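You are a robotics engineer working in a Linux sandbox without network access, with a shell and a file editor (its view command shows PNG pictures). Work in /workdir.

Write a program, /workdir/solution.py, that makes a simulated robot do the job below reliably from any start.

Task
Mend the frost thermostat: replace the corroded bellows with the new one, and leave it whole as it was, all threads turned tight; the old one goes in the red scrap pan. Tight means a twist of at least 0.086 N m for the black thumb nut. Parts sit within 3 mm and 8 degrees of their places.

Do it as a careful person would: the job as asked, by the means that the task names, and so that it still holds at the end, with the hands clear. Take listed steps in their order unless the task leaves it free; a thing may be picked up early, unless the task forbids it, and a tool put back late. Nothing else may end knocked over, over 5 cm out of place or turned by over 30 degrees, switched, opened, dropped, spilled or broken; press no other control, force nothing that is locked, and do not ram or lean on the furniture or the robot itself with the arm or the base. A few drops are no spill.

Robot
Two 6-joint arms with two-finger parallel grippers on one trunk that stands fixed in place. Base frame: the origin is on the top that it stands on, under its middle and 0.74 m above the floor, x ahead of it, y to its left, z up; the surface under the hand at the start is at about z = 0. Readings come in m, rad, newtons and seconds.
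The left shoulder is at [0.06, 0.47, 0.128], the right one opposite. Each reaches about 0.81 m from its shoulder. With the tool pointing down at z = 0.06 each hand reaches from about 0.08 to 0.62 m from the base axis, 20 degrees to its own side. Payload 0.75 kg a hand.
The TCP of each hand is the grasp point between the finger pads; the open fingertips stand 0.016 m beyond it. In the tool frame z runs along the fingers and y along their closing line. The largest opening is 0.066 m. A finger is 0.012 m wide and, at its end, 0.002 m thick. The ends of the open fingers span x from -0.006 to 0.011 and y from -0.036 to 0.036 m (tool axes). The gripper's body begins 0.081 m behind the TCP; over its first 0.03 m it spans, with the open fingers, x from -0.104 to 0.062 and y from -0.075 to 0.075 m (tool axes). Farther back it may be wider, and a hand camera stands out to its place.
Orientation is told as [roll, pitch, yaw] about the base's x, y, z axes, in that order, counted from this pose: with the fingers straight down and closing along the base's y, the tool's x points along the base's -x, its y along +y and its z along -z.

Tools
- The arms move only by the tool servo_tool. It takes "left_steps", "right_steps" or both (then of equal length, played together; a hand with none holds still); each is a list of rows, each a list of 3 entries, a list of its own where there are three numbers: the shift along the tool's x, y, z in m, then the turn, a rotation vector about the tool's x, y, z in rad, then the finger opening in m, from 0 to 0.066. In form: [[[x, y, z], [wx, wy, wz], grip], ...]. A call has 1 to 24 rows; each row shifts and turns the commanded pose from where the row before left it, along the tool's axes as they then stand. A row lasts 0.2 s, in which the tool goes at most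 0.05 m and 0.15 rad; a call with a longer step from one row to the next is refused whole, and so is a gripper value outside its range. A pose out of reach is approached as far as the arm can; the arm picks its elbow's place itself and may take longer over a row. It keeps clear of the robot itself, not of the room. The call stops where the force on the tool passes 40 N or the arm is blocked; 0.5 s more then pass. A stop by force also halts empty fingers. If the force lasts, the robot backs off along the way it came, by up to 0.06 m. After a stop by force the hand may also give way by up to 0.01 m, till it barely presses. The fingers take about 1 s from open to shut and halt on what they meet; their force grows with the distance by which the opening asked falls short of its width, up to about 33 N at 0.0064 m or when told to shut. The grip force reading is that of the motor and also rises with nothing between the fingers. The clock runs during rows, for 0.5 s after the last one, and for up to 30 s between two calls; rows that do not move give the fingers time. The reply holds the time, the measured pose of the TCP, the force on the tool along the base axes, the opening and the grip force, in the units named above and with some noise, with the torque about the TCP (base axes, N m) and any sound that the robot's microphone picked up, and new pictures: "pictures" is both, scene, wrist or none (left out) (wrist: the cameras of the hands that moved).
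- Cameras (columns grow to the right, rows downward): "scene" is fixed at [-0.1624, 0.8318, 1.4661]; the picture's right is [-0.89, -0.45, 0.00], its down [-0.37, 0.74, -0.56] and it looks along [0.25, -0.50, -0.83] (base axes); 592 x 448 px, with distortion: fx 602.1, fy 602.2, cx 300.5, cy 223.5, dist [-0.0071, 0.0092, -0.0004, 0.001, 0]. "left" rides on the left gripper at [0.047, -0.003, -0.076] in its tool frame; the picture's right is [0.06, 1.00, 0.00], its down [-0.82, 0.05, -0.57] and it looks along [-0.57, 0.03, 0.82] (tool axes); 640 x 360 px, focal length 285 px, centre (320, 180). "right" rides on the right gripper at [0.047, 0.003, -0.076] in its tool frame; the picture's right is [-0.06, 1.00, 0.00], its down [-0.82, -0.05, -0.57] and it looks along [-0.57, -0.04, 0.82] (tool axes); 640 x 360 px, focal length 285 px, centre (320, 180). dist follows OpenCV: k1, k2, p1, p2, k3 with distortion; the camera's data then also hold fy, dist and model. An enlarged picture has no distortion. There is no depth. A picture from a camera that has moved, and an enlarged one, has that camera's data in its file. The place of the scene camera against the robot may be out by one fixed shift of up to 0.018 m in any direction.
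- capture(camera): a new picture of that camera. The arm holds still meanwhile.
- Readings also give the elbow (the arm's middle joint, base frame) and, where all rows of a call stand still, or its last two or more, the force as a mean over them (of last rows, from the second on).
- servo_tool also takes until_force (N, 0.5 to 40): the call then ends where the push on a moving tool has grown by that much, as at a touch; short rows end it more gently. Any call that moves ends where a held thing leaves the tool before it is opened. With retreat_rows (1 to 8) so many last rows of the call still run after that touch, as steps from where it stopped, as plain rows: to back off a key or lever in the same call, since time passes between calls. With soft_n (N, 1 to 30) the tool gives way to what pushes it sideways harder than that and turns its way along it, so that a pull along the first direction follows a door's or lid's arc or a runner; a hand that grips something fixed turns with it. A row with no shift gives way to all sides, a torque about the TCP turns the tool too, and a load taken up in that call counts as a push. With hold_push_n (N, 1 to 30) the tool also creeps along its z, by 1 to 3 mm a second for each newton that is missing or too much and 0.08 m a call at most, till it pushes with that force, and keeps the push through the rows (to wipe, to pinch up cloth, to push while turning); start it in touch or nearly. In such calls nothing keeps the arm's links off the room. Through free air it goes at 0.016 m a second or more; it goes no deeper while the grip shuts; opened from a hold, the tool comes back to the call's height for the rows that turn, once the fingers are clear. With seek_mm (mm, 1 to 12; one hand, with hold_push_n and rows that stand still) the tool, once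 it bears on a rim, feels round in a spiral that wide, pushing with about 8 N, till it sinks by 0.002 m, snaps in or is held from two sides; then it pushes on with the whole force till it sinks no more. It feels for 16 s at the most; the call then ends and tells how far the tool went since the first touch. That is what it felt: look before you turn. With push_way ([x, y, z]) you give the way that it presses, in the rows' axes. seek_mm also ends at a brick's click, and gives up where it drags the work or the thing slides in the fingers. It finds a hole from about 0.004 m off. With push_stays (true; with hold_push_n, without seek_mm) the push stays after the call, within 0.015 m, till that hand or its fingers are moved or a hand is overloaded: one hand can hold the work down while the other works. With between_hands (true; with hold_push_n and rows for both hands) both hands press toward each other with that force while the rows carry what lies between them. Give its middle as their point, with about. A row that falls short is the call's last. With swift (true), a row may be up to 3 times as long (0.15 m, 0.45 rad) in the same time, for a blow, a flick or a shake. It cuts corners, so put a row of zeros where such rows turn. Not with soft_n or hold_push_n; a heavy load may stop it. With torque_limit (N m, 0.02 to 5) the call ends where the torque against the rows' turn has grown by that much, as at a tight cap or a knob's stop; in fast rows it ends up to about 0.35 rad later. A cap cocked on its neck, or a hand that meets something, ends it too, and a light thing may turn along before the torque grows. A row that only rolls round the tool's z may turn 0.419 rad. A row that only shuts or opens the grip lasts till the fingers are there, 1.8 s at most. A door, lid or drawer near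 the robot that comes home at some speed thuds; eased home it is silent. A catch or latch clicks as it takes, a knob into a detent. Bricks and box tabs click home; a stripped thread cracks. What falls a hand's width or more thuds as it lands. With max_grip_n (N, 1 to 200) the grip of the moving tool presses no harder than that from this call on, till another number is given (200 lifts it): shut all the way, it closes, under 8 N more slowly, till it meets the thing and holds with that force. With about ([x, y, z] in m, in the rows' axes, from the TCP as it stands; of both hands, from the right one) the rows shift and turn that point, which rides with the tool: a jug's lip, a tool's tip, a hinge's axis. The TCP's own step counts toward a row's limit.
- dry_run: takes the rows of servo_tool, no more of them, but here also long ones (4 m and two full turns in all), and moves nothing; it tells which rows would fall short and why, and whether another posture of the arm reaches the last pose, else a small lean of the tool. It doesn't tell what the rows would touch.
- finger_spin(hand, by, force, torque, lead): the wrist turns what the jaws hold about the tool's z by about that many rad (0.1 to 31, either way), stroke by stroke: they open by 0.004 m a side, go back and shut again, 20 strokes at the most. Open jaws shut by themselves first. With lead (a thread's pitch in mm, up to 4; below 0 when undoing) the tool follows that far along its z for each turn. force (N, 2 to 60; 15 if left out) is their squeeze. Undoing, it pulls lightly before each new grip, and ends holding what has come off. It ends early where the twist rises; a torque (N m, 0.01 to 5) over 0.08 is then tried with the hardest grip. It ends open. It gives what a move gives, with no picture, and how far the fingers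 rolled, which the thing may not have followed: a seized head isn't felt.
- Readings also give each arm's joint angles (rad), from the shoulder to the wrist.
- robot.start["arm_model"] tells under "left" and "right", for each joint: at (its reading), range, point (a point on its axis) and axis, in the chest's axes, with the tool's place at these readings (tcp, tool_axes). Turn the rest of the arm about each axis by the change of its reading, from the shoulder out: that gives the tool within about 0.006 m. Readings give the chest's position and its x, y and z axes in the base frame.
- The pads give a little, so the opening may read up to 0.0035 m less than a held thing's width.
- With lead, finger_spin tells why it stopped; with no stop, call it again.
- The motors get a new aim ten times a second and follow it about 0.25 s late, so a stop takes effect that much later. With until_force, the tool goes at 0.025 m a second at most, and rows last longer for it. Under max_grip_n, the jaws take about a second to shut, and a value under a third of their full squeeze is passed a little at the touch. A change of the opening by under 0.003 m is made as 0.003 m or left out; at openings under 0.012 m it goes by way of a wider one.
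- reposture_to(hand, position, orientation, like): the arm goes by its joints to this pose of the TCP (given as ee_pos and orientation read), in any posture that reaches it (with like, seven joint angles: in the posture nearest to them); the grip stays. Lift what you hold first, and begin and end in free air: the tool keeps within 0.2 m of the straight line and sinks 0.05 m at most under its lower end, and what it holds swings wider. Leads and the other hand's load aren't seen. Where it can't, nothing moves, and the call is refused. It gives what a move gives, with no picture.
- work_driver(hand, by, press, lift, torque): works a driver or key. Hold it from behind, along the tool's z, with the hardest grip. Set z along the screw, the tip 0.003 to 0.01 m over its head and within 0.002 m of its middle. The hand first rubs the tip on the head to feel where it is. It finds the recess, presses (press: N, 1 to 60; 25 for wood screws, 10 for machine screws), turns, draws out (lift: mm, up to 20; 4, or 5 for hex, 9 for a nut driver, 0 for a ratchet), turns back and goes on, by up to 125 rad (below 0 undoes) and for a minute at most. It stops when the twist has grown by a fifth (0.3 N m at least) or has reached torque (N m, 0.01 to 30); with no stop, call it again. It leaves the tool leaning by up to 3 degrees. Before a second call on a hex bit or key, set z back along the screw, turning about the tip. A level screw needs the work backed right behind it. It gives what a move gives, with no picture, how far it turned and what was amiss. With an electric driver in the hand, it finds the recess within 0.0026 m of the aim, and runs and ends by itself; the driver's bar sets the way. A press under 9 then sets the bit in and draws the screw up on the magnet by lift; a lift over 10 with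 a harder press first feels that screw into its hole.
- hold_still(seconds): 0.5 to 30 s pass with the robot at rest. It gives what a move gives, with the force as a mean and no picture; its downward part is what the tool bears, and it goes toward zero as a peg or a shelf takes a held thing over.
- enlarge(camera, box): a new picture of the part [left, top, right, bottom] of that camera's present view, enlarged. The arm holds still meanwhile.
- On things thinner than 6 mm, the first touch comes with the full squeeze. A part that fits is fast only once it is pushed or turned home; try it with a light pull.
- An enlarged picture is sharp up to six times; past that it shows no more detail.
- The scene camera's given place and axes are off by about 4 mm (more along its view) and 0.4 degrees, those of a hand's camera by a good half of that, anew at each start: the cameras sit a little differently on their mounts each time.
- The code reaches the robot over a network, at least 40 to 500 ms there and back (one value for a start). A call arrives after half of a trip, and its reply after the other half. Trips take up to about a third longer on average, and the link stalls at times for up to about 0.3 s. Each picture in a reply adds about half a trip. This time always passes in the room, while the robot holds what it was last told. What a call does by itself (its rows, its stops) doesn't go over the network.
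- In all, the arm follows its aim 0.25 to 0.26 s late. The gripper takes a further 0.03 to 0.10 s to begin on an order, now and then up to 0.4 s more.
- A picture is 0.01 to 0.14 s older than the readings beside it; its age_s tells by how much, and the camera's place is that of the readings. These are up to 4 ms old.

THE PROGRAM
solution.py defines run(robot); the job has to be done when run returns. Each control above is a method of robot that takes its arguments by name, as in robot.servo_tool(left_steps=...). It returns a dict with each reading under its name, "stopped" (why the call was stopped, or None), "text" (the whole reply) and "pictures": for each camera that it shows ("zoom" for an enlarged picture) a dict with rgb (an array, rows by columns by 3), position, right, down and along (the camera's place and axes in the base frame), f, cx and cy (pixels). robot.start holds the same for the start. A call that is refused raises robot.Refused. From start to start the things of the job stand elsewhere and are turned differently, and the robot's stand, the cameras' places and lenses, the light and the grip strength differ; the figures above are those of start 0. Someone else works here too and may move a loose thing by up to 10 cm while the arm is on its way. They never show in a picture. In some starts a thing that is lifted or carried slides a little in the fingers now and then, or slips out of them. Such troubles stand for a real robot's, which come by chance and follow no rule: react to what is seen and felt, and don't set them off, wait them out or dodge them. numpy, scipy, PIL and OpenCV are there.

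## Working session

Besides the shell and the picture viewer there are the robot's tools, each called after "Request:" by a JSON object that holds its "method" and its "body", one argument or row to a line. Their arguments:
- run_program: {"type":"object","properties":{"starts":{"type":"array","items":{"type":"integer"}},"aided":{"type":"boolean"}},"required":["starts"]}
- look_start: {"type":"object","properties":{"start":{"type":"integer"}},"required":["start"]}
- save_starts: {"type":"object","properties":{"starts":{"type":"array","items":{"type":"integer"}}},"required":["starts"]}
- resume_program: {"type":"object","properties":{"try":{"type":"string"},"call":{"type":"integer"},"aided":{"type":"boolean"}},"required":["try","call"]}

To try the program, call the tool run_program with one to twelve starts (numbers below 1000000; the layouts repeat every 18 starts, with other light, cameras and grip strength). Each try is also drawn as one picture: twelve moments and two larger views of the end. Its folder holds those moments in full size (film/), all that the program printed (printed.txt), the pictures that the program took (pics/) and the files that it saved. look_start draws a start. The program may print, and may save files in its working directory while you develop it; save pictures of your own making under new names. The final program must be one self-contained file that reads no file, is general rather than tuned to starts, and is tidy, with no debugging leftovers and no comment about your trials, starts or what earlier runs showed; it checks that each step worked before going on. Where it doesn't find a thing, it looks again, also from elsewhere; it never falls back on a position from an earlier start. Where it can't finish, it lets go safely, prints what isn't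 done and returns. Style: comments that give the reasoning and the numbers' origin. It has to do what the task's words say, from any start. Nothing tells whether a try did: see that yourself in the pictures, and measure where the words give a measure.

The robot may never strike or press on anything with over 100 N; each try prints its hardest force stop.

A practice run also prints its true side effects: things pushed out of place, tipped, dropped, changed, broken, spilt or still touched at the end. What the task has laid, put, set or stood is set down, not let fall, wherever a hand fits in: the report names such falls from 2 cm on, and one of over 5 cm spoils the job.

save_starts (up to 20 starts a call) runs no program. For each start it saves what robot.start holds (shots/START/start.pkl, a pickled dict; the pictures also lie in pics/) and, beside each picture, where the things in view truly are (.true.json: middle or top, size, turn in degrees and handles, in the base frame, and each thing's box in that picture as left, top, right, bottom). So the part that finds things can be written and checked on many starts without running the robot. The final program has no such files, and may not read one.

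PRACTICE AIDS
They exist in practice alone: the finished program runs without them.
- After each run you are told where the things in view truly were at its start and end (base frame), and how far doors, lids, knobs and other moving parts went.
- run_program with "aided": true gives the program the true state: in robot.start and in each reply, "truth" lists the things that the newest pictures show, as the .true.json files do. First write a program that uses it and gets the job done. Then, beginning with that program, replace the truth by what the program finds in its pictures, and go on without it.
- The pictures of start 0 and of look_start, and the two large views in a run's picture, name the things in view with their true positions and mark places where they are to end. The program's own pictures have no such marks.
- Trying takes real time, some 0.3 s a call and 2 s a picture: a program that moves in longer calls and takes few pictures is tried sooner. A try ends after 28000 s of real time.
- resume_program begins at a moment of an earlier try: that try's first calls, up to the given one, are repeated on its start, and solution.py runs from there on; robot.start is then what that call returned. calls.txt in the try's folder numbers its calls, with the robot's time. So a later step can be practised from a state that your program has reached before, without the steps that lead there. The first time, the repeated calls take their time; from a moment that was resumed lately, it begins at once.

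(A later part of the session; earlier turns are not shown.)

```bash
cd /workdir; cat src/60_job.py
```

```text
# ---------------------------------------------------------------- the job

TURN = 2 * np.pi
FLAT = TURN / 8          # the nut grips like an octagon, whose corners lie along the plate when it is tight
LEGIBLE = 35 * DEG       # on a knob that leans further the figures are not read
# The widths are what the fingers read on each part. The hollow bellows is held lightly, the rest with the full squeeze.
BELLOWS_GRIPS = [Grip(36.8, 7, 45, 15, middle=13), Grip(12.5, 9, 30, 15, (0, 180), (0,)).by_faces(12.5)]
BRIDGE_GRIPS = [Grip(23.2, 8.5, 35, 200, (90, 270), (0, 12, 24, -12), middle=15.5),
                Grip(7, -2, 30, 200, (0, 180), (0, 20, -20), (24, -24)).by_faces(4, (0, 180))]
NUT_GRIPS = [Grip(14.2, 3, 30, 200, range(0, 360, 45), (0,), pad=0, middle=4.8), Grip(8.7, -2, 25, 200, (0, 180), (0,)).by_faces(5)]
COVER_GRIPS = [Grip(55.3, 25, 62, 200, (0, 180), (0, 15, 30, 45, -15, -30), (6, -6, 18, -18, 30, 42))]
KNOB_GRIPS = [Grip(31, 5, 30, 200, tilts=(0, 12, 24, 36, 46, -12, -24), middle=11, steep=(52, 65, 78)),
              Grip(18, 2, 35, 200, (0, 180), (0,)).by_faces(9.5),
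              Grip(41.3, 0, 30, 200, tilts=(), middle=3, steep=range(108, 181, 12))]      # from below, by its skirt
PLATE_GRIPS = [Grip(55.3, 2.5, 45, 200, (0, 180), (0, 15, 30, -15, -30), (-10, 10, 30, -30))]
SPINDLE_GRIP = Grip(4.6, 28.3, 25, 200, tilts=(0, 15, 30, 45, -15, -30))


class Job(Worker):
    def __init__(self, robot):
        on_its_side, upside_down = [(0, 90, 0)], [(0, 180, 0)]
        self.plate = Thing("thermostat", PLATE, PLATE_GRIPS, look_alike=180)
        self.old, self.new = (Thing(name, solids, BELLOWS_GRIPS, clear=42, is_round=True, home=shift(AXIS, 0, 11), topples=topples)
                              for name, solids, topples in (("corroded bellows", OLD_BELLOWS, on_its_side),
                                                            ("new bellows", NEW_BELLOWS, on_its_side + upside_down)))
        self.bridge = Thing("bridge", BRIDGE, BRIDGE_GRIPS, clear=24, look_alike=180, home=shift(AXIS, 0, 33), topples=[(90, 0, 0), (109, 0, 0)])
        self.nuts = [Thing("thumb nut", NUT, NUT_GRIPS, clear=16, is_round=True, home=shift(x, 0, 41) @ flat(0, 0, FLAT / 2), topples=on_its_side)
                     for x in STUDS]
        self.cover = Thing("cover", COVER, COVER_GRIPS, clear=66, look_alike=180, home=shift(0, 0, 10))
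        self.knob = Thing("knob", KNOB, KNOB_GRIPS, clear=20, is_round=True, home=shift(AXIS, 0, 58), topples=[(0, 111, 0)] + upside_down)
        self.tray, self.pan = Thing("spares tray", SPARES_TRAY, margin=4, look_alike=90), Thing("scrap pan", SCRAP_PAN, margin=4, look_alike=90)
        self.leaflet, card = Thing("leaflet", PROP, margin=15), Thing("card", CARD, margin=15)
        foot, post = Thing("post's foot", POST_FOOT, margin=10), Thing("post", POST, margin=10)
        parts = [self.old, self.bridge, self.cover, self.knob, *self.nuts]
        super().__init__(robot, [self.plate, *parts, self.new, self.tray, self.pan, self.leaflet, card, foot, post])
        for part in parts:
            self.put(part, self.plate, part.home, FITTED)
        self.put(card, self.leaflet, CARD_PLACE, RIGID)
        self.put(foot, None, np.eye(4), RIGID)
        self.put(post, foot, POST_PLACE, RIGID)
        foot.loose = False
        self.turns_up = {nut: 0.0 for nut in self.nuts}      # from tight
        self.stiff = set()                                   # the nuts that do not turn under a light press
        self.snapped = []                                    # the push fits that have been pressed home again
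        self.silent = set()                                  # those that have been pressed without a snap
        self.origin = self.bench = None                      # where the thermostat belongs, and where it is worked on
        self.dial = Dial()

    # ---- finding the things

    def survey(self):
        for arm in self.arms:
            # Back along its own length the arm meets nothing, wherever the things stand.
            arm.stride(np.r_[arm.q[0], arm.rest[1:5], arm.q[5]], arm.rest, speed=0.15)
        wanted, scene, evidence = (self.plate, self.tray, self.pan), self.picture(self.scene), 0
        for station in range(len(self.arms[0].lookouts)):
            for arm in self.arms if station else ():
                arm.stride(arm.lookouts[station])
            pictures = [scene] + [self.picture(arm.camera) for arm in self.arms]
            for thing in wanted:
                if thing.local is not None or self.locate(thing, pictures[station > 0:], np.array([0.15, 0]), 0.55):
                    for picture in pictures[station > 0:]:
                        self.observe(picture, self.family(thing), 0.72)
            evidence = self.find_leaflet(pictures, evidence)
            if all(thing.local is not None for thing in wanted):
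                break
        for thing in wanted:
            if thing.local is None and not self.search(thing, np.array([0.2, 0]), (0.35,)):
                raise Trouble("the %s is not to be found" % thing.name)

    def find_leaflet(self, pictures, evidence):
        def faces_robot(places):
            return np.cos(np.arctan2(places[:, 1], places[:, 0] - 0.1) - places[:, 2] - np.pi / 2) > 0.6

        fit, T = self.candidates(self.leaflet, pictures, np.array([0.15, 0]), 0.7, allowed=faces_robot)[0]
        if fit > max(evidence, 0.4):
            self.put(self.leaflet, None, T, STANDING + spread(15, 0, 0, 3))
            for picture in pictures:
                self.observe(picture, self.family(self.leaflet))
        return max(fit, evidence)

    def circle(self, arm):
        """Look at the thermostat from three unlike sides, and yield each picture."""
        def novelty(T):
            return min((norm(gap(S, T)[3:]) + 3 * norm((S - T)[:3, 2]) for S in seen), default=0)

        self.retire(arm.other)
        seen = []
        for _ in range(3):
            views = self.viewpoints(arm, apply(self.plate.T, [0, 0, 0.05]), 0.19)
            if views:
                seen.append(min(views, key=lambda view: view[0] - novelty(view[1]))[1])
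                self.travel(arm, arm.reach(seen[-1]), OPEN)
                yield self.look(arm, self.plate)

    def inspect(self):
        """See the things from close by. Views from unlike sides show how each camera and each joint is off."""
        for arm in self.arms:
            list(self.circle(arm))
        self.origin = self.bench = self.plate.T
        arm = self.bring_camera(self.tray.T[:3, 3], 0.24)
        if arm:
            self.look(arm, self.tray)
        if not self.search(self.new, self.tray.T[:2, 3], (0.08, 0.2)):
            raise Trouble("the %s is not to be found" % self.new.name)

    def look(self, arm, thing, reach=29):
        """Any look at the knob also serves to learn its setting, or later to read it; mostly within half the figures' spacing."""
        picture, knob = super().look(arm, thing), self.knob
        if knob.parent is thing.root is self.plate and not self.snapped:
            self.dial.learn(picture, knob, self.things)
        elif (knob.parent is arm or knob.parent is None and thing is knob) and tilt_of(knob.T) < LEGIBLE:
            knob.local = knob.local @ flat(0, 0, self.dial.read(reach, picture, knob, self.things))
        return picture

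    def is_home(self, part):
        """A nut cannot lie that near its stud without being on it, if only on the tip."""
        off = inv(self.plate.T @ part.home) @ part.T
        aside, up, tilt = (6, 11, 20) if part in self.nuts else (2.5, 3.5, 5)
        return (norm(off[:2, 3]) < aside * MM and -3 * MM < off[2, 3] < up * MM and tilt_of(off) < tilt * DEG
                and (part.is_round or abs(yaw_of(off)) < 5 * DEG))

    def fit_on(self, part):
        """From now on the part rides with the plate, turned as it is."""
        turn = yaw_of(inv(self.plate.T @ part.home) @ part.T) * part.is_round
        height = np.clip(self.turns_up.get(part, 0), 0, THREAD) * PITCH
        self.put(part, self.plate, part.home @ flat(0, 0, turn, height), FITTED)

    def find_again(self, thing):
        before, was_on = thing.T, thing.parent is self.plate
        found = super().find_again(thing)
        arm = found and thing is self.knob and tilt_of(thing.T) < LEGIBLE and self.bring_camera(thing.T[:3, 3], 0.14)
        if arm:
            self.look(arm, thing, 180)       # it may have turned by any angle
        if found and thing is self.plate and self.origin is not None:
            # The hands can only have swung it about a stud. If neither has stayed, someone has given it a new place.
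            if min(norm(((thing.T - before) @ nut.home)[:2, 3]) for nut in self.nuts) > 25 * MM:
                self.origin, self.bench = (thing.T @ inv(before) @ T for T in (self.origin, self.bench))
        elif found and thing.home is not None and self.is_home(thing):
            if thing in self.nuts and not was_on:
                self.turns_up[thing] = THREAD
            self.fit_on(thing)
        return found

    # ---- moving the whole thermostat

    def supposing(self, T, cost):
        """What cost() would be with the thermostat standing at T."""
        before, self.plate.local = self.plate.local, T
        try:
            return cost() if self.room_at(self.plate, T) > 5 * MM else np.inf
        finally:
            self.plate.local = before

    def slide(self, goal):
        """Slide the thermostat to a goal, by its cover if that is on. Tells if a hand could do that."""
        part = self.cover if self.cover.parent is self.plate else self.plate
        grip = part.grip
        ways = [(cost + self.supposing(goal, lambda: self.strain(arm, part.T @ G, grip.opening, grip.rise)), arm, G)
                for cost, arm, G in self.holds(part, grip)]
        cost, arm, G = min(ways, key=lambda way: way[0], default=(np.inf, None, None))
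        if cost == np.inf:
            return False
        self.reach_round(arm, part, G, grip)
        self.shut_on(arm, part, grip)
        start, step = arm.T, gap(arm.T, goal @ inv(self.plate.T) @ arm.T)
        held = inv(start) @ self.plate.T
        arm.stride(*[arm.angles_for(raised(moved(start, part * step), mm)) for part, mm in ((0.3, 1), (0.7, 1), (1, -1))], speed=0.03, free=False)
        self.plate.local = arm.T @ held
        self.stand(self.plate, spread(3, 0, 0, 2))
        self.leave(arm)
        self.look(arm, self.plate)
        return True

    def with_room(self, plan, limit):
        """The outcome of plan(), which begins with its cost. If that is over the limit, a place close by may suit better."""
        outcome = plan()
        for distance in (35, 80) if outcome[0] > limit else ():
            places = [flat(*(self.origin[:2, 3] + rot([0, 0, turn * FLAT])[:2, 0] * distance * MM), yaw_of(self.origin)) for turn in range(8)]
            cost, place = min(((self.supposing(T, lambda: plan()[0]), T) for T in places + [self.origin]), key=lambda way: way[0])
            if cost < outcome[0] - 3 and self.slide(place):
                self.bench, outcome = place, plan()
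            if outcome[0] < np.inf:
                break
        return outcome

    def put_back(self):
        """The work may have moved the thermostat; more than a little of that is undone."""
        for _ in range(3):
            off = inv(self.origin) @ self.plate.T
            if norm(off[:2, 3]) < 20 * MM and abs(yaw_of(off)) < 12 * DEG:
                return
            step = gap(self.plate.T, self.origin)
            if not any(self.slide(moved(self.plate.T, part * step)) for part in (1, 0.6, 0.3)):
                raise Trouble("the %s cannot be moved back" % self.plate.name)

    # ---- pulling off the push fits

    def hold_cover_and(self, thing, grip, pull):
        """One hand on the cover and the other on a part above it. Returns the arms in that order."""
        def plan():
            cost, *holds = self.two_holds(self.cover, thing, grip, pull, 5 * MM * min(self.tries, 3))
            return cost + sum(self.remoteness(nut) for nut in self.nuts), *holds

        cost, first, H, G = self.with_room(plan, 12)
        if cost == np.inf:
            raise Trouble("two hands cannot get at the %s" % self.plate.name)
        for arm, part, hold, its_grip in ((first, self.cover, H, self.cover.grip), (first.other, thing, G, grip)):
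            self.reach_round(arm, part, hold, its_grip)
            self.shut_on(arm, part, its_grip)
        return first, first.other

    def pull_off(self, arm, thing):
        """The thermostat stands loose, so the other hand presses down a little harder than this one pulls."""
        holder = arm.other
        self.take(arm, thing)
        angles, holder_angles, start, arm.heard, holder.heard = arm.q, holder.q, (arm.T - holder.T)[2, 3], "", ""
        for force in range(6, 31, 4):        # friction adds some 7 N to the reading, and at 40 N the robot stops
            stopped = holder.push([0, 0, -min(force + 4, 25)], holder_angles) or arm.push([0, 0, force], angles)
            print("   pull", force, arm.force, holder.force, ((arm.T - holder.T)[2, 3] - start) / MM, arm.width, holder.width)  # DEV
            free = "pop" in arm.heard + holder.heard or (arm.T - holder.T)[2, 3] - start > 2.5 * MM
            if free or stopped:
                break
        arm.push([0, 0, 0])
        holder.push([0, 0, 0])
        if not free:
            self.fit_on(thing)
            raise Trouble("the %s does not come off" % thing.name)

    def take_off_knob(self):
        if self.knob.parent is self.plate:
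            holder, arm = self.hold_cover_and(self.knob, self.knob.grip, -18)
            self.pull_off(arm, self.knob)
            self.rise(arm, self.knob.clear)
            self.lay_aside(self.knob)
            self.retire(arm)
            self.leave(holder)
        self.lay_aside(self.knob)

    def take_off_cover(self):
        if self.cover.parent is self.plate:
            arm, holder = self.hold_cover_and(self.bridge, SPINDLE_GRIP, 18)
            self.pull_off(arm, self.cover)
            self.leave(holder)
            self.retire(holder)
            self.rise(arm, self.cover.clear - self.above(self.cover))
        self.lay_aside(self.cover)

    def lay_aside(self, thing):
        """Bring a part to the bare table, from its place or from wherever it has fallen."""
        if thing.parent not in self.arms and (thing in self.lost or self.room_at(thing, flat(*thing.T[:2, 3], yaw_of(thing.T))) < 3 * MM):
            self.pick(thing)
        if thing.parent in self.arms:
            self.park(thing.parent, thing.T[:2, 3])

    # ---- threads

    def remoteness(self, nut):
        """A cost for a nut that even the nearer arm has to stretch for; a nearly straight arm steers badly."""
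        return (max(min(norm(arm.kin.to_wrist(nut.T @ nut.grip.poses[0][1])) for arm in self.arms) - 0.545, 0) / 0.01) ** 2

    def strokes(self, nut):
        """The arm that can best turn a nut, and between which angles of its last joint."""
< truncated lines 266-300 >
...   """
        start, roll, strayed = self.plate.T, arm.roll_angle, ((self.plate.T - self.bench) @ nut.home)[:3, 3] * [1, 1, 0]
        back = -strayed * min(0.6, 2.5 * MM / (norm(strayed) + 1e-9)) * (0.3 < self.turns_up[nut] < THREAD - 1)
        arm.push([0, 0, -press], arm.angles_for(pose(None, back) @ arm.T))
        stopped = arm.roll(angle, **options)
        angle = arm.roll_angle - roll
        self.turns_up[nut] -= angle / TURN
        self.fit_on(nut)
        self.follow(arm, nut, angle)
        swing = wrap(yaw_of(inv(start) @ self.plate.T) + angle / 2) - angle / 2
        self.turns_up[nut] -= swing / TURN
        swung = abs(swing) > 8 * DEG
        self.bench = self.plate.T if swung else self.bench
        nut.local = nut.local @ flat(0, 0, yaw_of(inv(nut.T) @ arm.T) + np.pi)
        print("   stroke %.2f" % self.turns_up[nut], arm.force, arm.torque, (inv(nut.T) @ arm.T)[:3, 3] / MM, "%.4f" % arm.width, "strayed", strayed[:2] / MM, swing / DEG)  # DEV
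        return bool(stopped) or swung

    def follow(self, arm, nut, angle):
        """See where the thermostat is after a stroke; it may have swung along about the stud by any part of the angle."""
        stud, doubt = self.plate.T @ nut.home, spread(1.5, 0, 0, 2)
        self.loosen(self.plate, doubt)
        with suppress(Trouble):
            return self.look(arm, nut)
        picture, swings = self.picture(arm.camera), -np.sign(angle) * np.arange(-20 * DEG, abs(angle) + 20 * DEG, 10 * DEG)
        guesses = [Guess(0, stud @ flat(0, 0, swing) @ inv(nut.home), STANDING + 4 * doubt, picture) for swing in swings]
        self.put(self.plate, None, self.rank(self.plate, guesses, 0.1)[0].T, STANDING + doubt)
        self.lost.remove(self.plate)
        return self.look(arm, nut)

    def comes_away(self, arm, part):
        """Lift a part a little and see whether the thermostat stays behind. If not, lower it again."""
        arm.push([0, 0, 0])
        start, place, standing = arm.T, part.local, self.plate.T
        self.take(arm, part)
        for height in (12, 26):
            arm.settle(raised(start, height), 1.5, 3, free=False)
            self.check_hold(arm)
            # The picture is fitted from both guesses: that the thermostat hangs from the hand, and that it stands.
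            picture, fits = self.picture(arm.camera), []
            for T, doubt in ((arm.T @ inv(start) @ standing, spread(2, 1, 2, 2)), (standing, STANDING + spread(1.5, 0, 0, 1.5))):
                self.put(self.plate, None, T, doubt)
                fits.append(self.fit(picture, self.family(self.plate), unseen=0.8).share)
            print("   lift %.2f %.2f" % tuple(fits), (arm.T - start)[2, 3] / MM)  # DEV
            if abs(fits[1] - fits[0]) > 0.2 and max(fits) > 0.7:
                break
        if fits[1] > max(fits[0] - 0.1, 0.55):
            return True
        self.put(part, self.plate, place, FITTED)
        self.loosen(self.plate, spread(2, 0, 0, 3))
        arm.settle(start, 1, 3, free=False)
        return False

    def unscrew(self, nut):
        if nut.parent is self.plate:
            self.turn_off(nut, *self.strokes(nut))
        with suppress(Hidden):       # a nut that has rolled under the bridge must wait till that is off
            self.lay_aside(nut)

    def turn_off(self, nut, arm, low, high):
        stuck = int(not 0.1 < self.turns_up[nut] < THREAD - 0.3)
        for _ in range(60):
            if stuck and self.turns_up[nut] > THREAD - 0.3:
                # A nut that has been let go on the stud's tip catches again, and has to be turned on before it turns off.
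                self.grip_nut(arm, nut, low, high)
                self.turns_up[nut], stuck = THREAD, 0
                self.twist(arm, nut, min(high - arm.roll_angle, np.pi), 6, torque_limit=0.12)
            self.grip_nut(arm, nut, high, low)
            stroke, to_go = arm.roll_angle - low, (THREAD - self.turns_up[nut]) * TURN
            # So the thread is made to end in the middle of a stroke.
            stroke = to_go - stroke / 2 if 0.7 * stroke < to_go < 1.3 * stroke else min(stroke, max(to_go, 0) + np.pi)
            # The table holds about 0.14 N m under a press of 6 N, and twice that under 22 N.
            press, limit = (22, 0.25) if stuck or nut in self.stiff else (6, 0.12)
            held = self.twist(arm, nut, -min(stroke, FLAT if stuck else TURN), press, torque_limit=limit)
            stuck = stuck + 1 if held else 0
            if held:
                self.stiff.add(nut)
            if self.turns_up[nut] > THREAD - 0.3 * held and self.comes_away(arm, nut):
                self.stiff.discard(nut)
                return
            if stuck > 4:
                break
        raise Trouble("the %s does not come off" % nut.name)

    def screw_on(self, nut):
        if nut.parent is not self.plate:
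            self.insert(nut, 8.5)
            self.turns_up[nut] = THREAD
            self.fit_on(nut)
        arm, low, high = self.strokes(nut)
        sticks = stops = 0
        for _ in range(70):
            if arm.opening > 0 or arm.roll_angle > high - (FLAT if stops == 0 else FLAT / 3):
                self.grip_nut(arm, nut, low, high)
            if self.turns_up[nut] > 0.45:
                sticks += self.twist(arm, nut, min(high - arm.roll_angle, (self.turns_up[nut] - 0.35) * TURN), 6, torque_limit=0.12)
            else:
                # A stop comes a quarter second late, hence the slow rows. Two stops running at well over 0.086 N m: it is tight.
                stopped = self.twist(arm, nut, min(high - arm.roll_angle, 39 * DEG), 12, step=1.8 * DEG, torque_limit=0.14)
                stops = stops + 1 if stopped else 0
            if stops == 2:
                self.leave(arm)
                self.look(arm, nut)
                return
            if sticks == 3:                      # it is cocked on the thread: off with it, and anew
                self.turn_off(nut, arm, low, high)
                break
            if self.turns_up[nut] < -0.6:        # it should be down by now, if it has taken the thread at all
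                if self.comes_away(arm, nut):
                    break
                self.turns_up[nut] = 0.45
        raise Trouble("the %s does not get tight" % nut.name)

    # ---- the bellows

    def scrap_old(self):
        while not (self.old.parent is None and (np.abs(inv(self.pan.T) @ self.old.T)[:3, 3] < [0.05, 0.05, 0.024]).all()):
            arm, goal = self.fetch(self.old, self.turns(self.old, self.pan.T @ shift(z=TRAY_FLOOR)))
            in_pan = inv(self.pan.T) @ goal
            self.travel(arm, arm.reach(raised(goal @ inv(self.old.local), 45)))
            self.look(arm, self.pan)
            self.set_down(arm, flat(*(self.pan.T @ in_pan)[:2, 3], yaw_of(goal), TRAY_FLOOR * MM), TRAY_FLOOR * MM)

    def clear_plate(self):
        for part in [self.new] * (self.new.parent is not None) + self.nuts:
            self.lay_aside(part)

    # ---- putting it together

    def align(self, arm, thing, home):
        """Bring a part over its place on the plate, going by pictures that show both."""
        def target():
            return raised(self.plate.T @ home @ inv(thing.local), thing.clear)

        def edges_in_view(T):
            shapes = [(part.solids, inv(T @ arm.camera.local) @ part.T) for part in self.family(self.plate)]
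            return sum(len(picture.edges(shapes + [(thing.solids, inv(arm.camera.local) @ thing.local)], i)[0]) for i in range(len(shapes)))

        # The part hides much of the plate, so look first from the side that shows most for the least way.
        self.retire(arm.other)
        picture, frame, views = self.look(arm, thing), flat(0, 0, yaw_of(target())), []
        for aside in [(0, 0), (-15, 0), (-30, 0), (40, 0), (0, 35), (0, -35), (0, 65), (0, -65)]:
            T = pose(None, (frame @ shift(*aside))[:3, 3]) @ target()
            if arm.reach(T) is not None and self.gaps(arm, [arm.reach(T)], arm.width, True).min() > 0:
                views.append((edges_in_view(T) / (1 + norm(aside) / 60), T))
        self.travel(arm, arm.reach(max(views, key=lambda view: view[0], default=(0, target()))[1]))
        self.look(arm, self.plate)
        if norm(gap(arm.T, target())[:2]) > 8 * MM:
            self.travel(arm, arm.reach(target()))
        arm.settle(target(), 1.0, 3)
        self.look(arm, self.plate)

    def above(self, thing):
        """How many mm a part is above its place."""
        return (inv(self.plate.T) @ thing.T - thing.home)[2, 3] / MM

    def insert(self, thing, entry):
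        """Start a part on its studs, seat or spindle, which it meets `entry` mm above its place. Returns the arm."""
        goal = self.plate.T @ thing.home
        arm, goal = self.fetch(thing, [goal] if thing is self.knob else self.turns(thing, goal))     # the knob keeps its setting
        home = inv(self.plate.T) @ goal
        self.align(arm, thing, home)
        for miss in range(9):
            # The holes leave about 1.3 mm of play. After a miss, try a little further out each time, all round.
            aside = flat(0, 0, 2.4 * miss) @ shift(0.2 * miss) @ flat(0, 0, -2.4 * miss)
            arm.come_down(raised(self.plate.T @ home @ aside @ inv(thing.local), entry + 3), 0.6)
            arm.go_on(self.above(thing) - entry + 6)
            if arm.force[2] > 9:      # in free air it reads up to 7 N; a touch may have cocked the part in the fingers
                self.loosen(thing, 4 * self.play_of(thing))
                if thing is self.knob:       # it has hardly any play, but slides in from 1 mm off when rocked
                    arm.rock(thing.T[:3, 3], 1.8 * DEG)
            self.check_hold(arm)
            self.look(arm, self.plate)
            print("   insert", (inv(self.plate.T @ home) @ thing.T)[:3, 3] / MM, rotvec((inv(self.plate.T @ home) @ thing.T)[:3, :3]) / DEG, "F", arm.force)  # DEV
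            if self.above(thing) < entry - 2:
                return arm
            self.rise(arm, 5)
        self.rise(arm, thing.clear - self.above(thing))
        self.park(arm, self.plate.T[:2, 3])
        raise Trouble("the %s does not go on" % thing.name)

    def seat(self, part, entry):
        """Set a part in its place, let go, and see that it has stayed there."""
        if part.parent is self.plate:
            return
        arm = self.insert(part, entry)
        arm.go_on(self.above(part) + 4)
        print("   seated", self.above(part), arm.force)  # DEV
        self.fit_on(part)
        self.leave(arm)
        if not self.sits(part, self.look(arm, part)):
            self.put(part, None, part.T, STANDING)
            raise self.miss(part)

    def sits(self, part, picture):
        """Does the picture show a loose part in its place?"""
        self.loosen(part, spread(2, 2, 3, 2))
        sits = self.observe(picture, [part], 0.4) and self.is_home(part)
        print("   placed", part.name, sits, "%.2f" % self.share, (inv(part.home) @ part.local)[:3, 3] / MM, rotvec((inv(part.home) @ part.local)[:3, :3]) / DEG)  # DEV
        self.fit_on(part)
        return sits

    def check_inside(self):
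        unsure = [self.new, self.bridge]
        for arm in sorted(self.arms, key=lambda arm: norm((arm.T - self.plate.T)[:3, 3])):
            for picture in self.circle(arm):
                unsure = [part for part in unsure if not self.sits(part, picture)]
                if not unsure:
                    return
        raise Hidden("the %s is not to be seen in its place" % unsure[0].name)

    def press_on(self, thing, entry):
        if thing.parent is self.plate and thing in self.snapped:
            return
        for arm in self.arms:
            arm.heard = ""
        if thing.parent is self.plate:
            arm = self.grasp(thing)
        else:
            arm = self.insert(thing, entry)
            arm.go_on(self.above(thing) + 2)
            if self.above(thing) > entry - 4 and arm.force[2] > 9:
                raise Trouble("the %s does not go on" % thing.name)
        angles = arm.q
        # The robot stops at a reading of 40 N, which friction lets it reach at about 32. More takes a brief, brisk push.
        for force in (6, 11, 16, 21, 26, 31, 45):
            if "snap" in arm.heard:
                break
            arm.push([0, 0, -force], angles, 0.02 if force < 40 else 0.1)
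            print("   press", force, self.above(thing), arm.force, arm.heard)  # DEV
        self.fit_on(thing)
        # With no snap heard it is looked at and pressed once more, and then tried with a light pull.
        if "snap" not in arm.heard and thing not in self.silent:
            self.silent.add(thing)
            self.put(thing, None, thing.T, STANDING)
            raise self.miss(thing)
        if "snap" not in arm.heard and self.comes_away(arm, thing):
            self.silent.discard(thing)
            raise Trouble("the %s does not snap home" % thing.name)
        self.snapped.append(thing)
        self.leave(arm)
        self.look(arm, thing)

    def steps(self):
        return [("find the things", self.survey), ("see them from close by", self.inspect),
                ("take off the knob", self.take_off_knob), ("take off the cover", self.take_off_cover),
                ("undo one nut", lambda: self.unscrew(self.nuts[0])), ("undo the other nut", lambda: self.unscrew(self.nuts[1])),
                ("take off the bridge", lambda: self.lay_aside(self.bridge)), ("put the old bellows in the pan", self.scrap_old),
                ("clear the plate", self.clear_plate), ("seat the new bellows", lambda: self.seat(self.new, 7)),
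                ("put the bridge back", lambda: self.seat(self.bridge, 15)), ("screw on one nut", lambda: self.screw_on(self.nuts[0])),
                ("screw on the other nut", lambda: self.screw_on(self.nuts[1])), ("check the inside", self.check_inside),
                ("put the cover back", lambda: self.press_on(self.cover, 11)), ("put the knob back", lambda: self.press_on(self.knob, 9.2)),
                ("leave the thermostat where it stood", self.put_back)]


def run(robot):
    job = Job(robot)
    steps, setbacks = job.steps(), 0
    try:
        while steps:
            try:
                job.attempt(steps[0][1])
                steps.pop(0)
            except Trouble:
                # A nut may have rolled under the bridge, or the bellows has jumped from its seat: take it apart and begin anew.
                if setbacks == 2 or job.new.parent is not job.plate or job.cover.parent is job.plate:
                    raise
                job.attempt(job.stand_down)
                steps, setbacks = job.steps()[4:], setbacks + 1
        print("The thermostat is mended.")
    except Trouble as trouble:
        print("Stopped because %s. Not done: %s." % (trouble, "; ".join(what for what, _ in steps)))
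    try:
        job.attempt(job.stand_down)
    except Trouble as trouble:
        print("The hands are not clear, because %s." % trouble)
```

```bash
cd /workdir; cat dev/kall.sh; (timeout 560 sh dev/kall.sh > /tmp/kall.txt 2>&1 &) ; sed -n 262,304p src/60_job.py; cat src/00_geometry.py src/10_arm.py
```

```text
cd /workdir; export OMP_NUM_THREADS=1; (python3 dev/kin.py 0 1 2 3 4 5 6 7 8 > /tmp/k0.txt 2>&1 &  python3 dev/kin.py 9 10 11 12 13 14 15 16 17 > /tmp/k1.txt 2>&1; wait); cat /tmp/k0.txt /tmp/k1.txt | sed "s/ | /|/g" | cut -c1-${W:-420}
        return (max(min(norm(arm.kin.to_wrist(nut.T @ nut.grip.poses[0][1])) for arm in self.arms) - 0.545, 0) / 0.01) ** 2

    def strokes(self, nut):
        """The arm that can best turn a nut, and between which angles of its last joint."""
        def way(arm):
            cost, G = min(((self.strain(arm, nut.T @ G, nut.grip.opening, nut.grip.rise), G) for _, G in nut.grip.poses), key=lambda way: way[0])
            low, high = self.roll_range(arm, nut.T @ G, nut.grip.opening)
            return cost + self.remoteness(nut) / 2 + (6 / (high - low - FLAT / 2) if high - low > FLAT else np.inf), arm, low, high

        cost, *best = self.with_room(lambda: min(map(way, self.arms), key=lambda way: way[0]), 6)
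        if cost == np.inf:
            raise Trouble("there is no room to turn the %s" % nut.name)
        return best

    def grip_nut(self, arm, nut, start, end):
        """Shut the fingers on two flats of a nut, for a stroke of the last joint from about start towards end."""
        holds = [(arm.kin.roll_sign * q[5], G) for _, G in nut.grip.poses for q in [arm.reach(nut.T @ G)] if q is not None]
        holds = sorted((hold for hold in holds if -0.02 < (hold[0] - start) / (end - start) < 1), key=lambda hold: abs(hold[0] - start))
        if not holds:
            raise Trouble("no hand can get at the %s" % nut.name)
        roll, G = holds[0]
        if arm.opening > 0:
            self.hover(arm, nut, holds[:5][-1][1], nut.grip)     # a look from the other side shows where the hand's own axis is
            self.reach_round(arm, nut, G, nut.grip)
        else:
            # The press has slid the fingertips down to the bridge. They must not sink beside it when they open.
            arm.push([0, 0, 2])
            arm.opening = 25 * MM
            arm.nudge(nut.T @ flat(0, 0, yaw_of(inv(nut.T) @ arm.T) + np.pi) @ nut.grip.poses[0][1])
            arm.roll(roll - arm.roll_angle, 0.4)
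            self.look(arm, nut)
            arm.settle(nut.T @ G, 0.5, 4)
        self.shut_on(arm, nut, nut.grip)

    def twist(self, arm, nut, angle, press, **options):
        """One stroke, clockwise if positive. Tells if the nut has held against it.

        The press keeps the thermostat from turning along. Under it the hand strays, so it aims back to where the work began.
        """
        start, roll, strayed = self.plate.T, arm.roll_angle, ((self.plate.T - self.bench) @ nut.home)[:3, 3] * [1, 1, 0]
        back = -strayed * min(0.6, 2.5 * MM / (norm(strayed) + 1e-9)) * (0.3 < self.turns_up[nut] < THREAD - 1)
        arm.push([0, 0, -press], arm.angles_for(pose(None, back) @ arm.T))
        stopped = arm.roll(angle, **options)
import re
from collections import namedtuple
from contextlib import suppress
from copy import copy
from functools import cached_property
from itertools import product

import cv2
import numpy as np
from scipy.linalg import block_diag
from scipy.ndimage import minimum_filter, white_tophat
from scipy.spatial.distance import cdist
from scipy.spatial.transform import Rotation

MM = 0.001
DEG = np.pi / 180
CUBE = np.array([(x, y, z) for x in (-1, 1) for y in (-1, 1) for z in (-1, 1)])


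# ---------------------------------------------------------------- poses (4 x 4, metres)

def pose(R=None, p=(0, 0, 0)):
    T = np.eye(4)
    if R is not None:
        T[:3, :3] = R
    T[:3, 3] = p
    return T


def inv(T):
    return pose(T[:3, :3].T, -T[:3, :3].T @ T[:3, 3])


def rot(v):
    return cv2.Rodrigues(np.asarray(v, float))[0]


def rotvec(R):
    return Rotation.from_matrix(R).as_rotvec()


def apply(T, points):
    return np.asarray(points) @ T[:3, :3].T + T[:3, 3]


def flat(x, y, yaw=0.0, z=0.0):
    """The pose of something that stands upright."""
    return pose(rot([0, 0, yaw]), (x, y, z))


def shift(x=0.0, y=0.0, z=0.0):
    """A shift given in millimetres."""
    return pose(None, (x * MM, y * MM, z * MM))


def raised(T, mm):
    return shift(z=mm) @ T


def yaw_of(T):
    return np.arctan2(T[1, 0], T[0, 0])


def tilt_of(T):
    return np.arccos(np.clip(T[2, 2], -1, 1))


def wrap(angle, period=2 * np.pi):
    return (angle + period / 2) % period - period / 2


def gap(A, B):
    """The shift and the turn (base axes) that lead from pose A to pose B."""
    return np.r_[B[:3, 3] - A[:3, 3], rotvec(B[:3, :3] @ A[:3, :3].T)]


def moved(T, step):
    return pose(rot(step[3:]) @ T[:3, :3], T[:3, 3] + step[:3])


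def adjoint(T):
    """Takes a small shift and turn along the axes of T to the axes that T is given in."""
    R = T[:3, :3]
    return np.block([[R, np.cross(np.eye(3), T[:3, 3]) @ R], [0 * R, R]])


def norm(v):
    return float(np.linalg.norm(v))


class Trouble(Exception):
    """A step has not worked."""


class Hidden(Trouble):
    """A part is out of sight or out of reach where it has fallen."""


# ---------------------------------------------------------------- the arms

FINGERS_DOWN = np.diag([-1.0, 1.0, -1.0])
JOINTS = [0, 1, 3, 4, 5, 6]          # the third of the seven listed joints does not move
OPEN = 0.066
# A joint is a spring towards its aim. It slips once it lags by more than BAND, and creeps inside
# that band with the time constant CREEP. All three were measured with slow ramps and steps.
STIFFNESS = np.array([70.0, 220.0, 400.0, 20.0, 60.0, 10.0])            # N m / rad
BAND = np.array([0.25, 1.08, 0.57, 0.18, 0.43, 0.35]) * DEG
CREEP = np.array([13.0, 28.0, 8.5, 30.0, 18.0, 12.0])                   # s
SAG = np.array([0.0, -0.6, 0.0, 0.15, 0.0, 0.0]) * DEG                  # aim - angle of a joint at ease
ROW, STILL = 0.2, (np.zeros(3), np.zeros(3))                            # s; a row that does not move
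STRETCH = 0.598          # shoulder to wrist; 0.606 is the straight arm


class Kinematics:
    def __init__(self, model, chest):
        self.at = np.array(model["at"])[JOINTS]
        self.limits = np.array(model["range"])[JOINTS]
        self.points = apply(chest, np.array(model["point"])[JOINTS])
        axes = np.array(model["axis"])[JOINTS] @ chest[:3, :3].T
        self.axes = axes / np.linalg.norm(axes, axis=1)[:, None]
        self.tool = chest @ pose(Rotation.from_matrix(np.array(model["tool_axes"]).T).as_matrix(), model["tcp"])
        self.roll_sign = np.sign(self.axes[5] @ self.tool[:3, 2])

    def chain(self, q):
        """The tool's pose, and a point on each joint's axis with that axis."""
        R, p, points, axes = np.eye(3), np.zeros(3), [], []
        for axis, point, turn in zip(self.axes, self.points, q - self.at):
            here = R @ point + p
            points.append(here)
            axes.append(R @ axis)
            R = R @ rot(axis * turn)
            p = here - R @ point
        return pose(R, p) @ self.tool, np.array(points), np.array(axes)

    def forward(self, q):
        return self.chain(q)[0]

    def jacobian(self, q):
        T, points, axes = self.chain(q)
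        return T, np.c_[np.cross(axes, T[:3, 3] - points), axes].T

    def inverse(self, T, q):
        for _ in range(30):
            now, J = self.jacobian(q)
            error = gap(now, T)
            if np.abs(error).max() < 1e-6:
                break
            step = np.linalg.solve(J.T @ J + 1e-7 * np.eye(6), J.T @ error)
            q = q + step * min(1.0, 0.3 / (np.abs(step).max() + 1e-12))
        return q

    def to_wrist(self, T):
        """From the shoulder to the wrist's middle, with the tool at T."""
        return apply(T @ inv(self.tool), self.points[4]) - self.points[1]

    def solve(self, T):
        """The angles for pose T with the elbow up and the wrist not flipped over."""
        way, way_at_start = self.to_wrist(T), self.to_wrist(self.tool)
        waist = self.at[0] + self.axes[0, 2] * wrap(np.arctan2(way[1], way[0]) - np.arctan2(way_at_start[1], way_at_start[0]))
        q = np.array([waist, 0.2, 1.3, 0.0, 1.3, 0.0])
        q[5] = self.roll_sign * yaw_of(inv(self.forward(q)) @ T)
        q = self.inverse(T, q)
        return np.r_[q[:5], wrap(q[5])]


class Arm:
    """One arm: steers the soft, sticky joints to where the hand should truly be."""

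    def __init__(self, robot, name, start, model):
        self.robot, self.name, self.other = robot, name, None
        self.kin = Kinematics(model, pose(np.array(start["chest axes"]).T, start["chest position"]))
        self.offset = np.zeros(6)        # true joint angles minus the read ones, learnt from the pictures
        self.opening, self.told_opening, self.hold, self.heard = OPEN, OPEN, None, ""
        self.read(start)
        self.ease, self.seen_at, self.astray = SAG, self.q, True
        self.aim_here()

    def aim_here(self):
        """The commanded pose is now the measured one. Any more ease than posture explains had made up for a wrong aim."""
        self.aim, self.ease_doubt = self.q, np.full(6, (0.5 * DEG) ** 2)
        self.ease = np.clip(self.ease, SAG - 0.6 * DEG, SAG + 0.6 * DEG)

    def read(self, reply):
        name = self.name
        told = pose(Rotation.from_euler("xyz", reply[name + "_orientation"]).as_matrix() @ FINGERS_DOWN,
                    reply[name + "_ee_pos"])
        # Angles are told in steps of 0.1 degrees, the place in steps of 0.1 mm: weigh them so.
        q = np.array(reply[name + "_joint angles"])[JOINTS]
        T, J = self.kin.jacobian(q)
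        weight = np.r_[np.full(3, 1 / 0.04e-3), np.full(3, 1 / (0.035 * DEG))]
        A = J * weight[:, None]
        self.q = q + np.linalg.solve(A.T @ A + np.eye(6) / (0.04 * DEG) ** 2, A.T @ (weight * gap(T, told)))
        self.time = reply["t"]
        self.width = reply[name + "_gripper_width"]
        self.force = np.array(reply[name + "_contact_force"])
        self.torque = np.array(reply[name + "_torque"])

    @property
    def T(self):
        """The true pose of the hand, as far as it is known."""
        return self.kin.forward(self.q + self.offset)

    @property
    def roll_angle(self):
        """The last joint's angle, counted clockwise as seen from above a hand that points down."""
        return self.kin.roll_sign * self.q[5]

    def correct(self, error):
        self.offset = self.offset + error

    def angles_for(self, T, near=None):
        return self.kin.inverse(T, (self.q if near is None else near) + self.offset) - self.offset

    def reach(self, T):
        """The angles for pose T, or None where the arm cannot work well: stretched, at a limit, or with a straight wrist."""
        if not 0.2 < norm(self.kin.to_wrist(T)) < STRETCH:
            return None
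        q = self.kin.solve(T) - self.offset
        inside = (np.abs(q - self.kin.limits.mean(1)) < np.ptp(self.kin.limits, axis=1) / 2 - 0.1).all()
        return q if inside and q[4] > 0.4 and abs(q[3]) < 1.4 else None

    def play(self, steps, aims, **options):
        """One call with these steps, which take the joints' aim through aims. Returns why it ended early, if it did."""
        # A row that only works the fingers lasts till they are there; they go first, so that they drag nothing along.
        fingers = int(self.opening != self.told_opening)
        steps, aims = [STILL] * fingers + steps, [self.aim] * (1 + fingers) + aims
        rows = [[np.asarray(move).tolist(), np.asarray(turn).tolist(), float(self.opening)] for move, turn in steps]
        reply = self.robot.servo_tool(**{self.name + "_steps": rows}, **options)
        self.read(reply)
        self.other.read(reply)
        self.heard += " ".join(line for line in reply["text"].split("\n") if line.startswith("heard"))
        self.told_opening = self.opening
        # A row that would lead into the robot itself is left out, and is the call's last.
        short = re.search(r"as far as the arm can: row (\d+)", reply["text"])
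        self.aim = aims[int(short[1]) - 1 if short else -1]
        self.astray |= bool(short)
        # A stop makes the measured pose the commanded one, for both arms; they may have moved on before it is read.
        for arm in (self, self.other) if reply["stopped"] else ():
            arm.aim_here()
            arm.astray = True
        if "left the tool" in str(reply["stopped"]):
            raise Trouble("something has slipped from the %s hand" % self.name)
        return reply["stopped"] or short and "out of reach"

    def resync(self):
        """Rows are steps from a commanded pose that is never told. In free air, this makes it known again."""
        self.astray, T = False, self.kin.forward(self.q)
        with suppress(self.robot.Refused):
            reply = self.robot.reposture_to(hand=self.name, position=T[:3, 3].tolist(), like=np.insert(self.q, 2, 0).tolist(),
                                            orientation=Rotation.from_matrix(T[:3, :3] @ FINGERS_DOWN).as_euler("xyz").tolist())
            self.aim_here()
            self.read(reply)

    def send(self, aims, free=True, **options):
        """Play one row for each set of joint aims. In free air, learn from the outcome where the joints are at ease."""
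        for first in range(0, len(aims), 23):
            part, q, time = [self.aim] + aims[first:first + 23], self.q, self.time
            poses = [self.kin.forward(aim) for aim in part]
            steps = [inv(A) @ B for A, B in zip(poses, poses[1:])]
            stopped = self.play([(D[:3, 3], rotvec(D[:3, :3])) for D in steps], part[1:], **options)
            if stopped:
                return stopped
            if free:
                self.learn_ease(q, part, self.time - time)
        return None

    def learn_ease(self, q, aims, duration):
        def outcome(ease):
            angle = q
            spans = [max(duration - ROW * len(aims) - 0.1, 0.0)] + [ROW] * (len(aims) - 2) + [0.5]
            for aim, span in zip(aims, spans):
                lag = np.clip(aim - ease - angle, -BAND, BAND)
                angle = aim - ease - lag * np.exp(-span / CREEP)
            return angle
        probe = np.sqrt(self.ease_doubt)
        slope = (outcome(self.ease + probe) - outcome(self.ease - probe)) / (2 * probe)
        self.ease_doubt = self.ease_doubt + (0.02 * DEG) ** 2 + min(0.3 * norm(self.q - q), 0.2) * (1.0 * DEG) ** 2
        noise = (0.04 * DEG) ** 2 + (0.12 * DEG * slope) ** 2
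        gain = self.ease_doubt * slope / (self.ease_doubt * slope ** 2 + noise)
        surprise = np.clip(self.q - outcome(self.ease), -1.5 * DEG, 1.5 * DEG)      # more means that something was in the way
        self.ease = np.clip(self.ease + gain * surprise, SAG - 1.5 * DEG, SAG + 1.5 * DEG)
        self.ease_doubt = self.ease_doubt * (1 - gain * slope)

    def ramp(self, start, end, speed=0.1):
        """Joint aims, one a row, that lead evenly from start to end within the limits of a row."""
        way = [self.kin.forward(q) for q in np.linspace(start, end, 6)]
        step = 5 * np.array([gap(A, B) for A, B in zip(way, way[1:])])
        count = max(np.linalg.norm(step[:, :3], axis=1).max() / (speed * ROW), np.linalg.norm(step[:, 3:], axis=1).max() / 0.135,
                    np.abs(end - start)[:5].max() / 0.1, 1)
        return list(np.linspace(start, end, int(np.ceil(count)) + 1)[1:])

    def stride(self, *targets, speed=0.1, dwell=4, **options):
        """Take the joints through these sets of angles."""
        aims, here = [self.aim], self.q
        for target in np.clip(targets, *(self.kin.limits + [0.04, -0.04]).T):
            change = target - here
            # Lead by most of the friction band for a real move; a tiny one is left to the creep, which
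            # cannot overshoot. The shoulder hardly creeps, so it is led sooner.
            lead = np.sign(change) * np.minimum(np.abs(change) * [2, 8, 2, 2, 2, 2], [0.7, 0.88, 0.7, 0.7, 0.7, 0.7] * BAND)
            first, last = here + self.ease + lead, target + self.ease + lead
            leg = self.ramp(first, last, speed)
            aims += self.ramp(aims[-1], first) + leg if len(leg) > 1 else self.ramp(aims[-1], last)
            here = target
        return self.send(aims[1:] + aims[-1:] * dwell, **options)

    def roll(self, angle, step=0.35, **options):
        """Turn about the tool's z alone; such rows may be longer. Clockwise from above is positive."""
        count = max(int(np.ceil(abs(angle) / step)), 1)
        aims = list(np.linspace(self.aim, self.aim + np.eye(6)[5] * self.kin.roll_sign * angle, count + 1)[1:])
        return self.play([(np.zeros(3), [0, 0, angle / count])] * count + [STILL], aims + aims[-1:], **options)

    def nudge(self, T, **options):
        """A small move, made by the wrist where a slight lean allows it: the wrist sticks least."""
        error = gap(self.T, T)
        lean = norm(error[3:])
        error[3:] *= max(0.0, 1 - 0.3 * DEG / (lean + 1e-9))
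        if norm(error[:3]) > 4 * MM or lean > 1.2 * DEG:
            return self.stride(self.angles_for(T), **options)
        weight = np.array([1, 1, 0.5, 0.04, 0.04, 0.08])
        A = self.kin.jacobian(self.q + self.offset)[1] * weight[:, None]
        reluctance = np.diag([0.1, 0.01, 0.15, 0.03, 0.03, 0.01]) ** 2
        return self.stride(self.q + np.linalg.solve(A.T @ A + reluctance, A.T @ (weight * error)), **options)

    def settle(self, T, within=0.5, tries=6, **options):
        """Bring the hand to pose T, to within so many mm sideways."""
        for _ in range(tries):
            error = gap(self.T, T)
            if norm(error[:2]) < within * MM and abs(error[2]) < (within + 0.4) * MM and norm(error[3:]) < 1.2 * DEG:
                return True
            self.nudge(T, **options)
        return False

    def come_down(self, T, within):
        """Arrive at pose T from above, so that the joints have taken up their slack and will go on straight."""
        aim = T
        for _ in range(4):
            self.stride(self.angles_for(raised(aim, 8)), self.angles_for(aim), speed=0.03, dwell=0, free=False)
            error = gap(self.T, T)
            print("      come_down", error[:3] / MM, error[3:] / DEG)  # DEV
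            if norm(error[:2]) < within * MM and abs(error[2]) < 2 * MM and norm(error[3:]) < 0.8 * DEG:
                return
            aim = moved(aim, 0.6 * error)

    def go_on(self, mm):
        """Go on downwards by so many mm."""
        start = self.T
        aims = [self.aim + self.angles_for(raised(start, -part)) - self.q for part in np.linspace(0, mm, 2 + int(mm / 4))[1:]]
        return self.send(aims + aims[-1:], free=False)

    def rock(self, point, angle):
        """Lean the hand all round about a point, while it presses on as before."""
        pivot, start = pose(None, point), self.T
        leans = [rot(angle * np.array([np.cos(way), np.sin(way), 0])) for way in np.arange(18) * 40 * DEG] + [np.eye(3)] * 2
        return self.send([self.aim + self.angles_for(pivot @ pose(lean) @ inv(pivot) @ start) - self.q for lean in leans], free=False)

    def loaded(self, q, force):
        """The aims with which the hand, held at angles q, exerts this force (base axes)."""
        torque = self.kin.jacobian(q)[1][:3].T @ force
        spring = torque / STIFFNESS
        return q + self.ease + spring + np.clip(3 * spring, -0.85 * BAND, 0.85 * BAND)

    def push(self, force, q=None, speed=0.02):
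        aim = self.loaded(self.q if q is None else q, np.asarray(force, float))
        return self.send(self.ramp(self.aim, aim, speed) + [aim] * 2, free=False)

    def grip(self, opening, **options):
        self.opening = opening
        return self.send([self.aim] * 2, free=False, **options)
```

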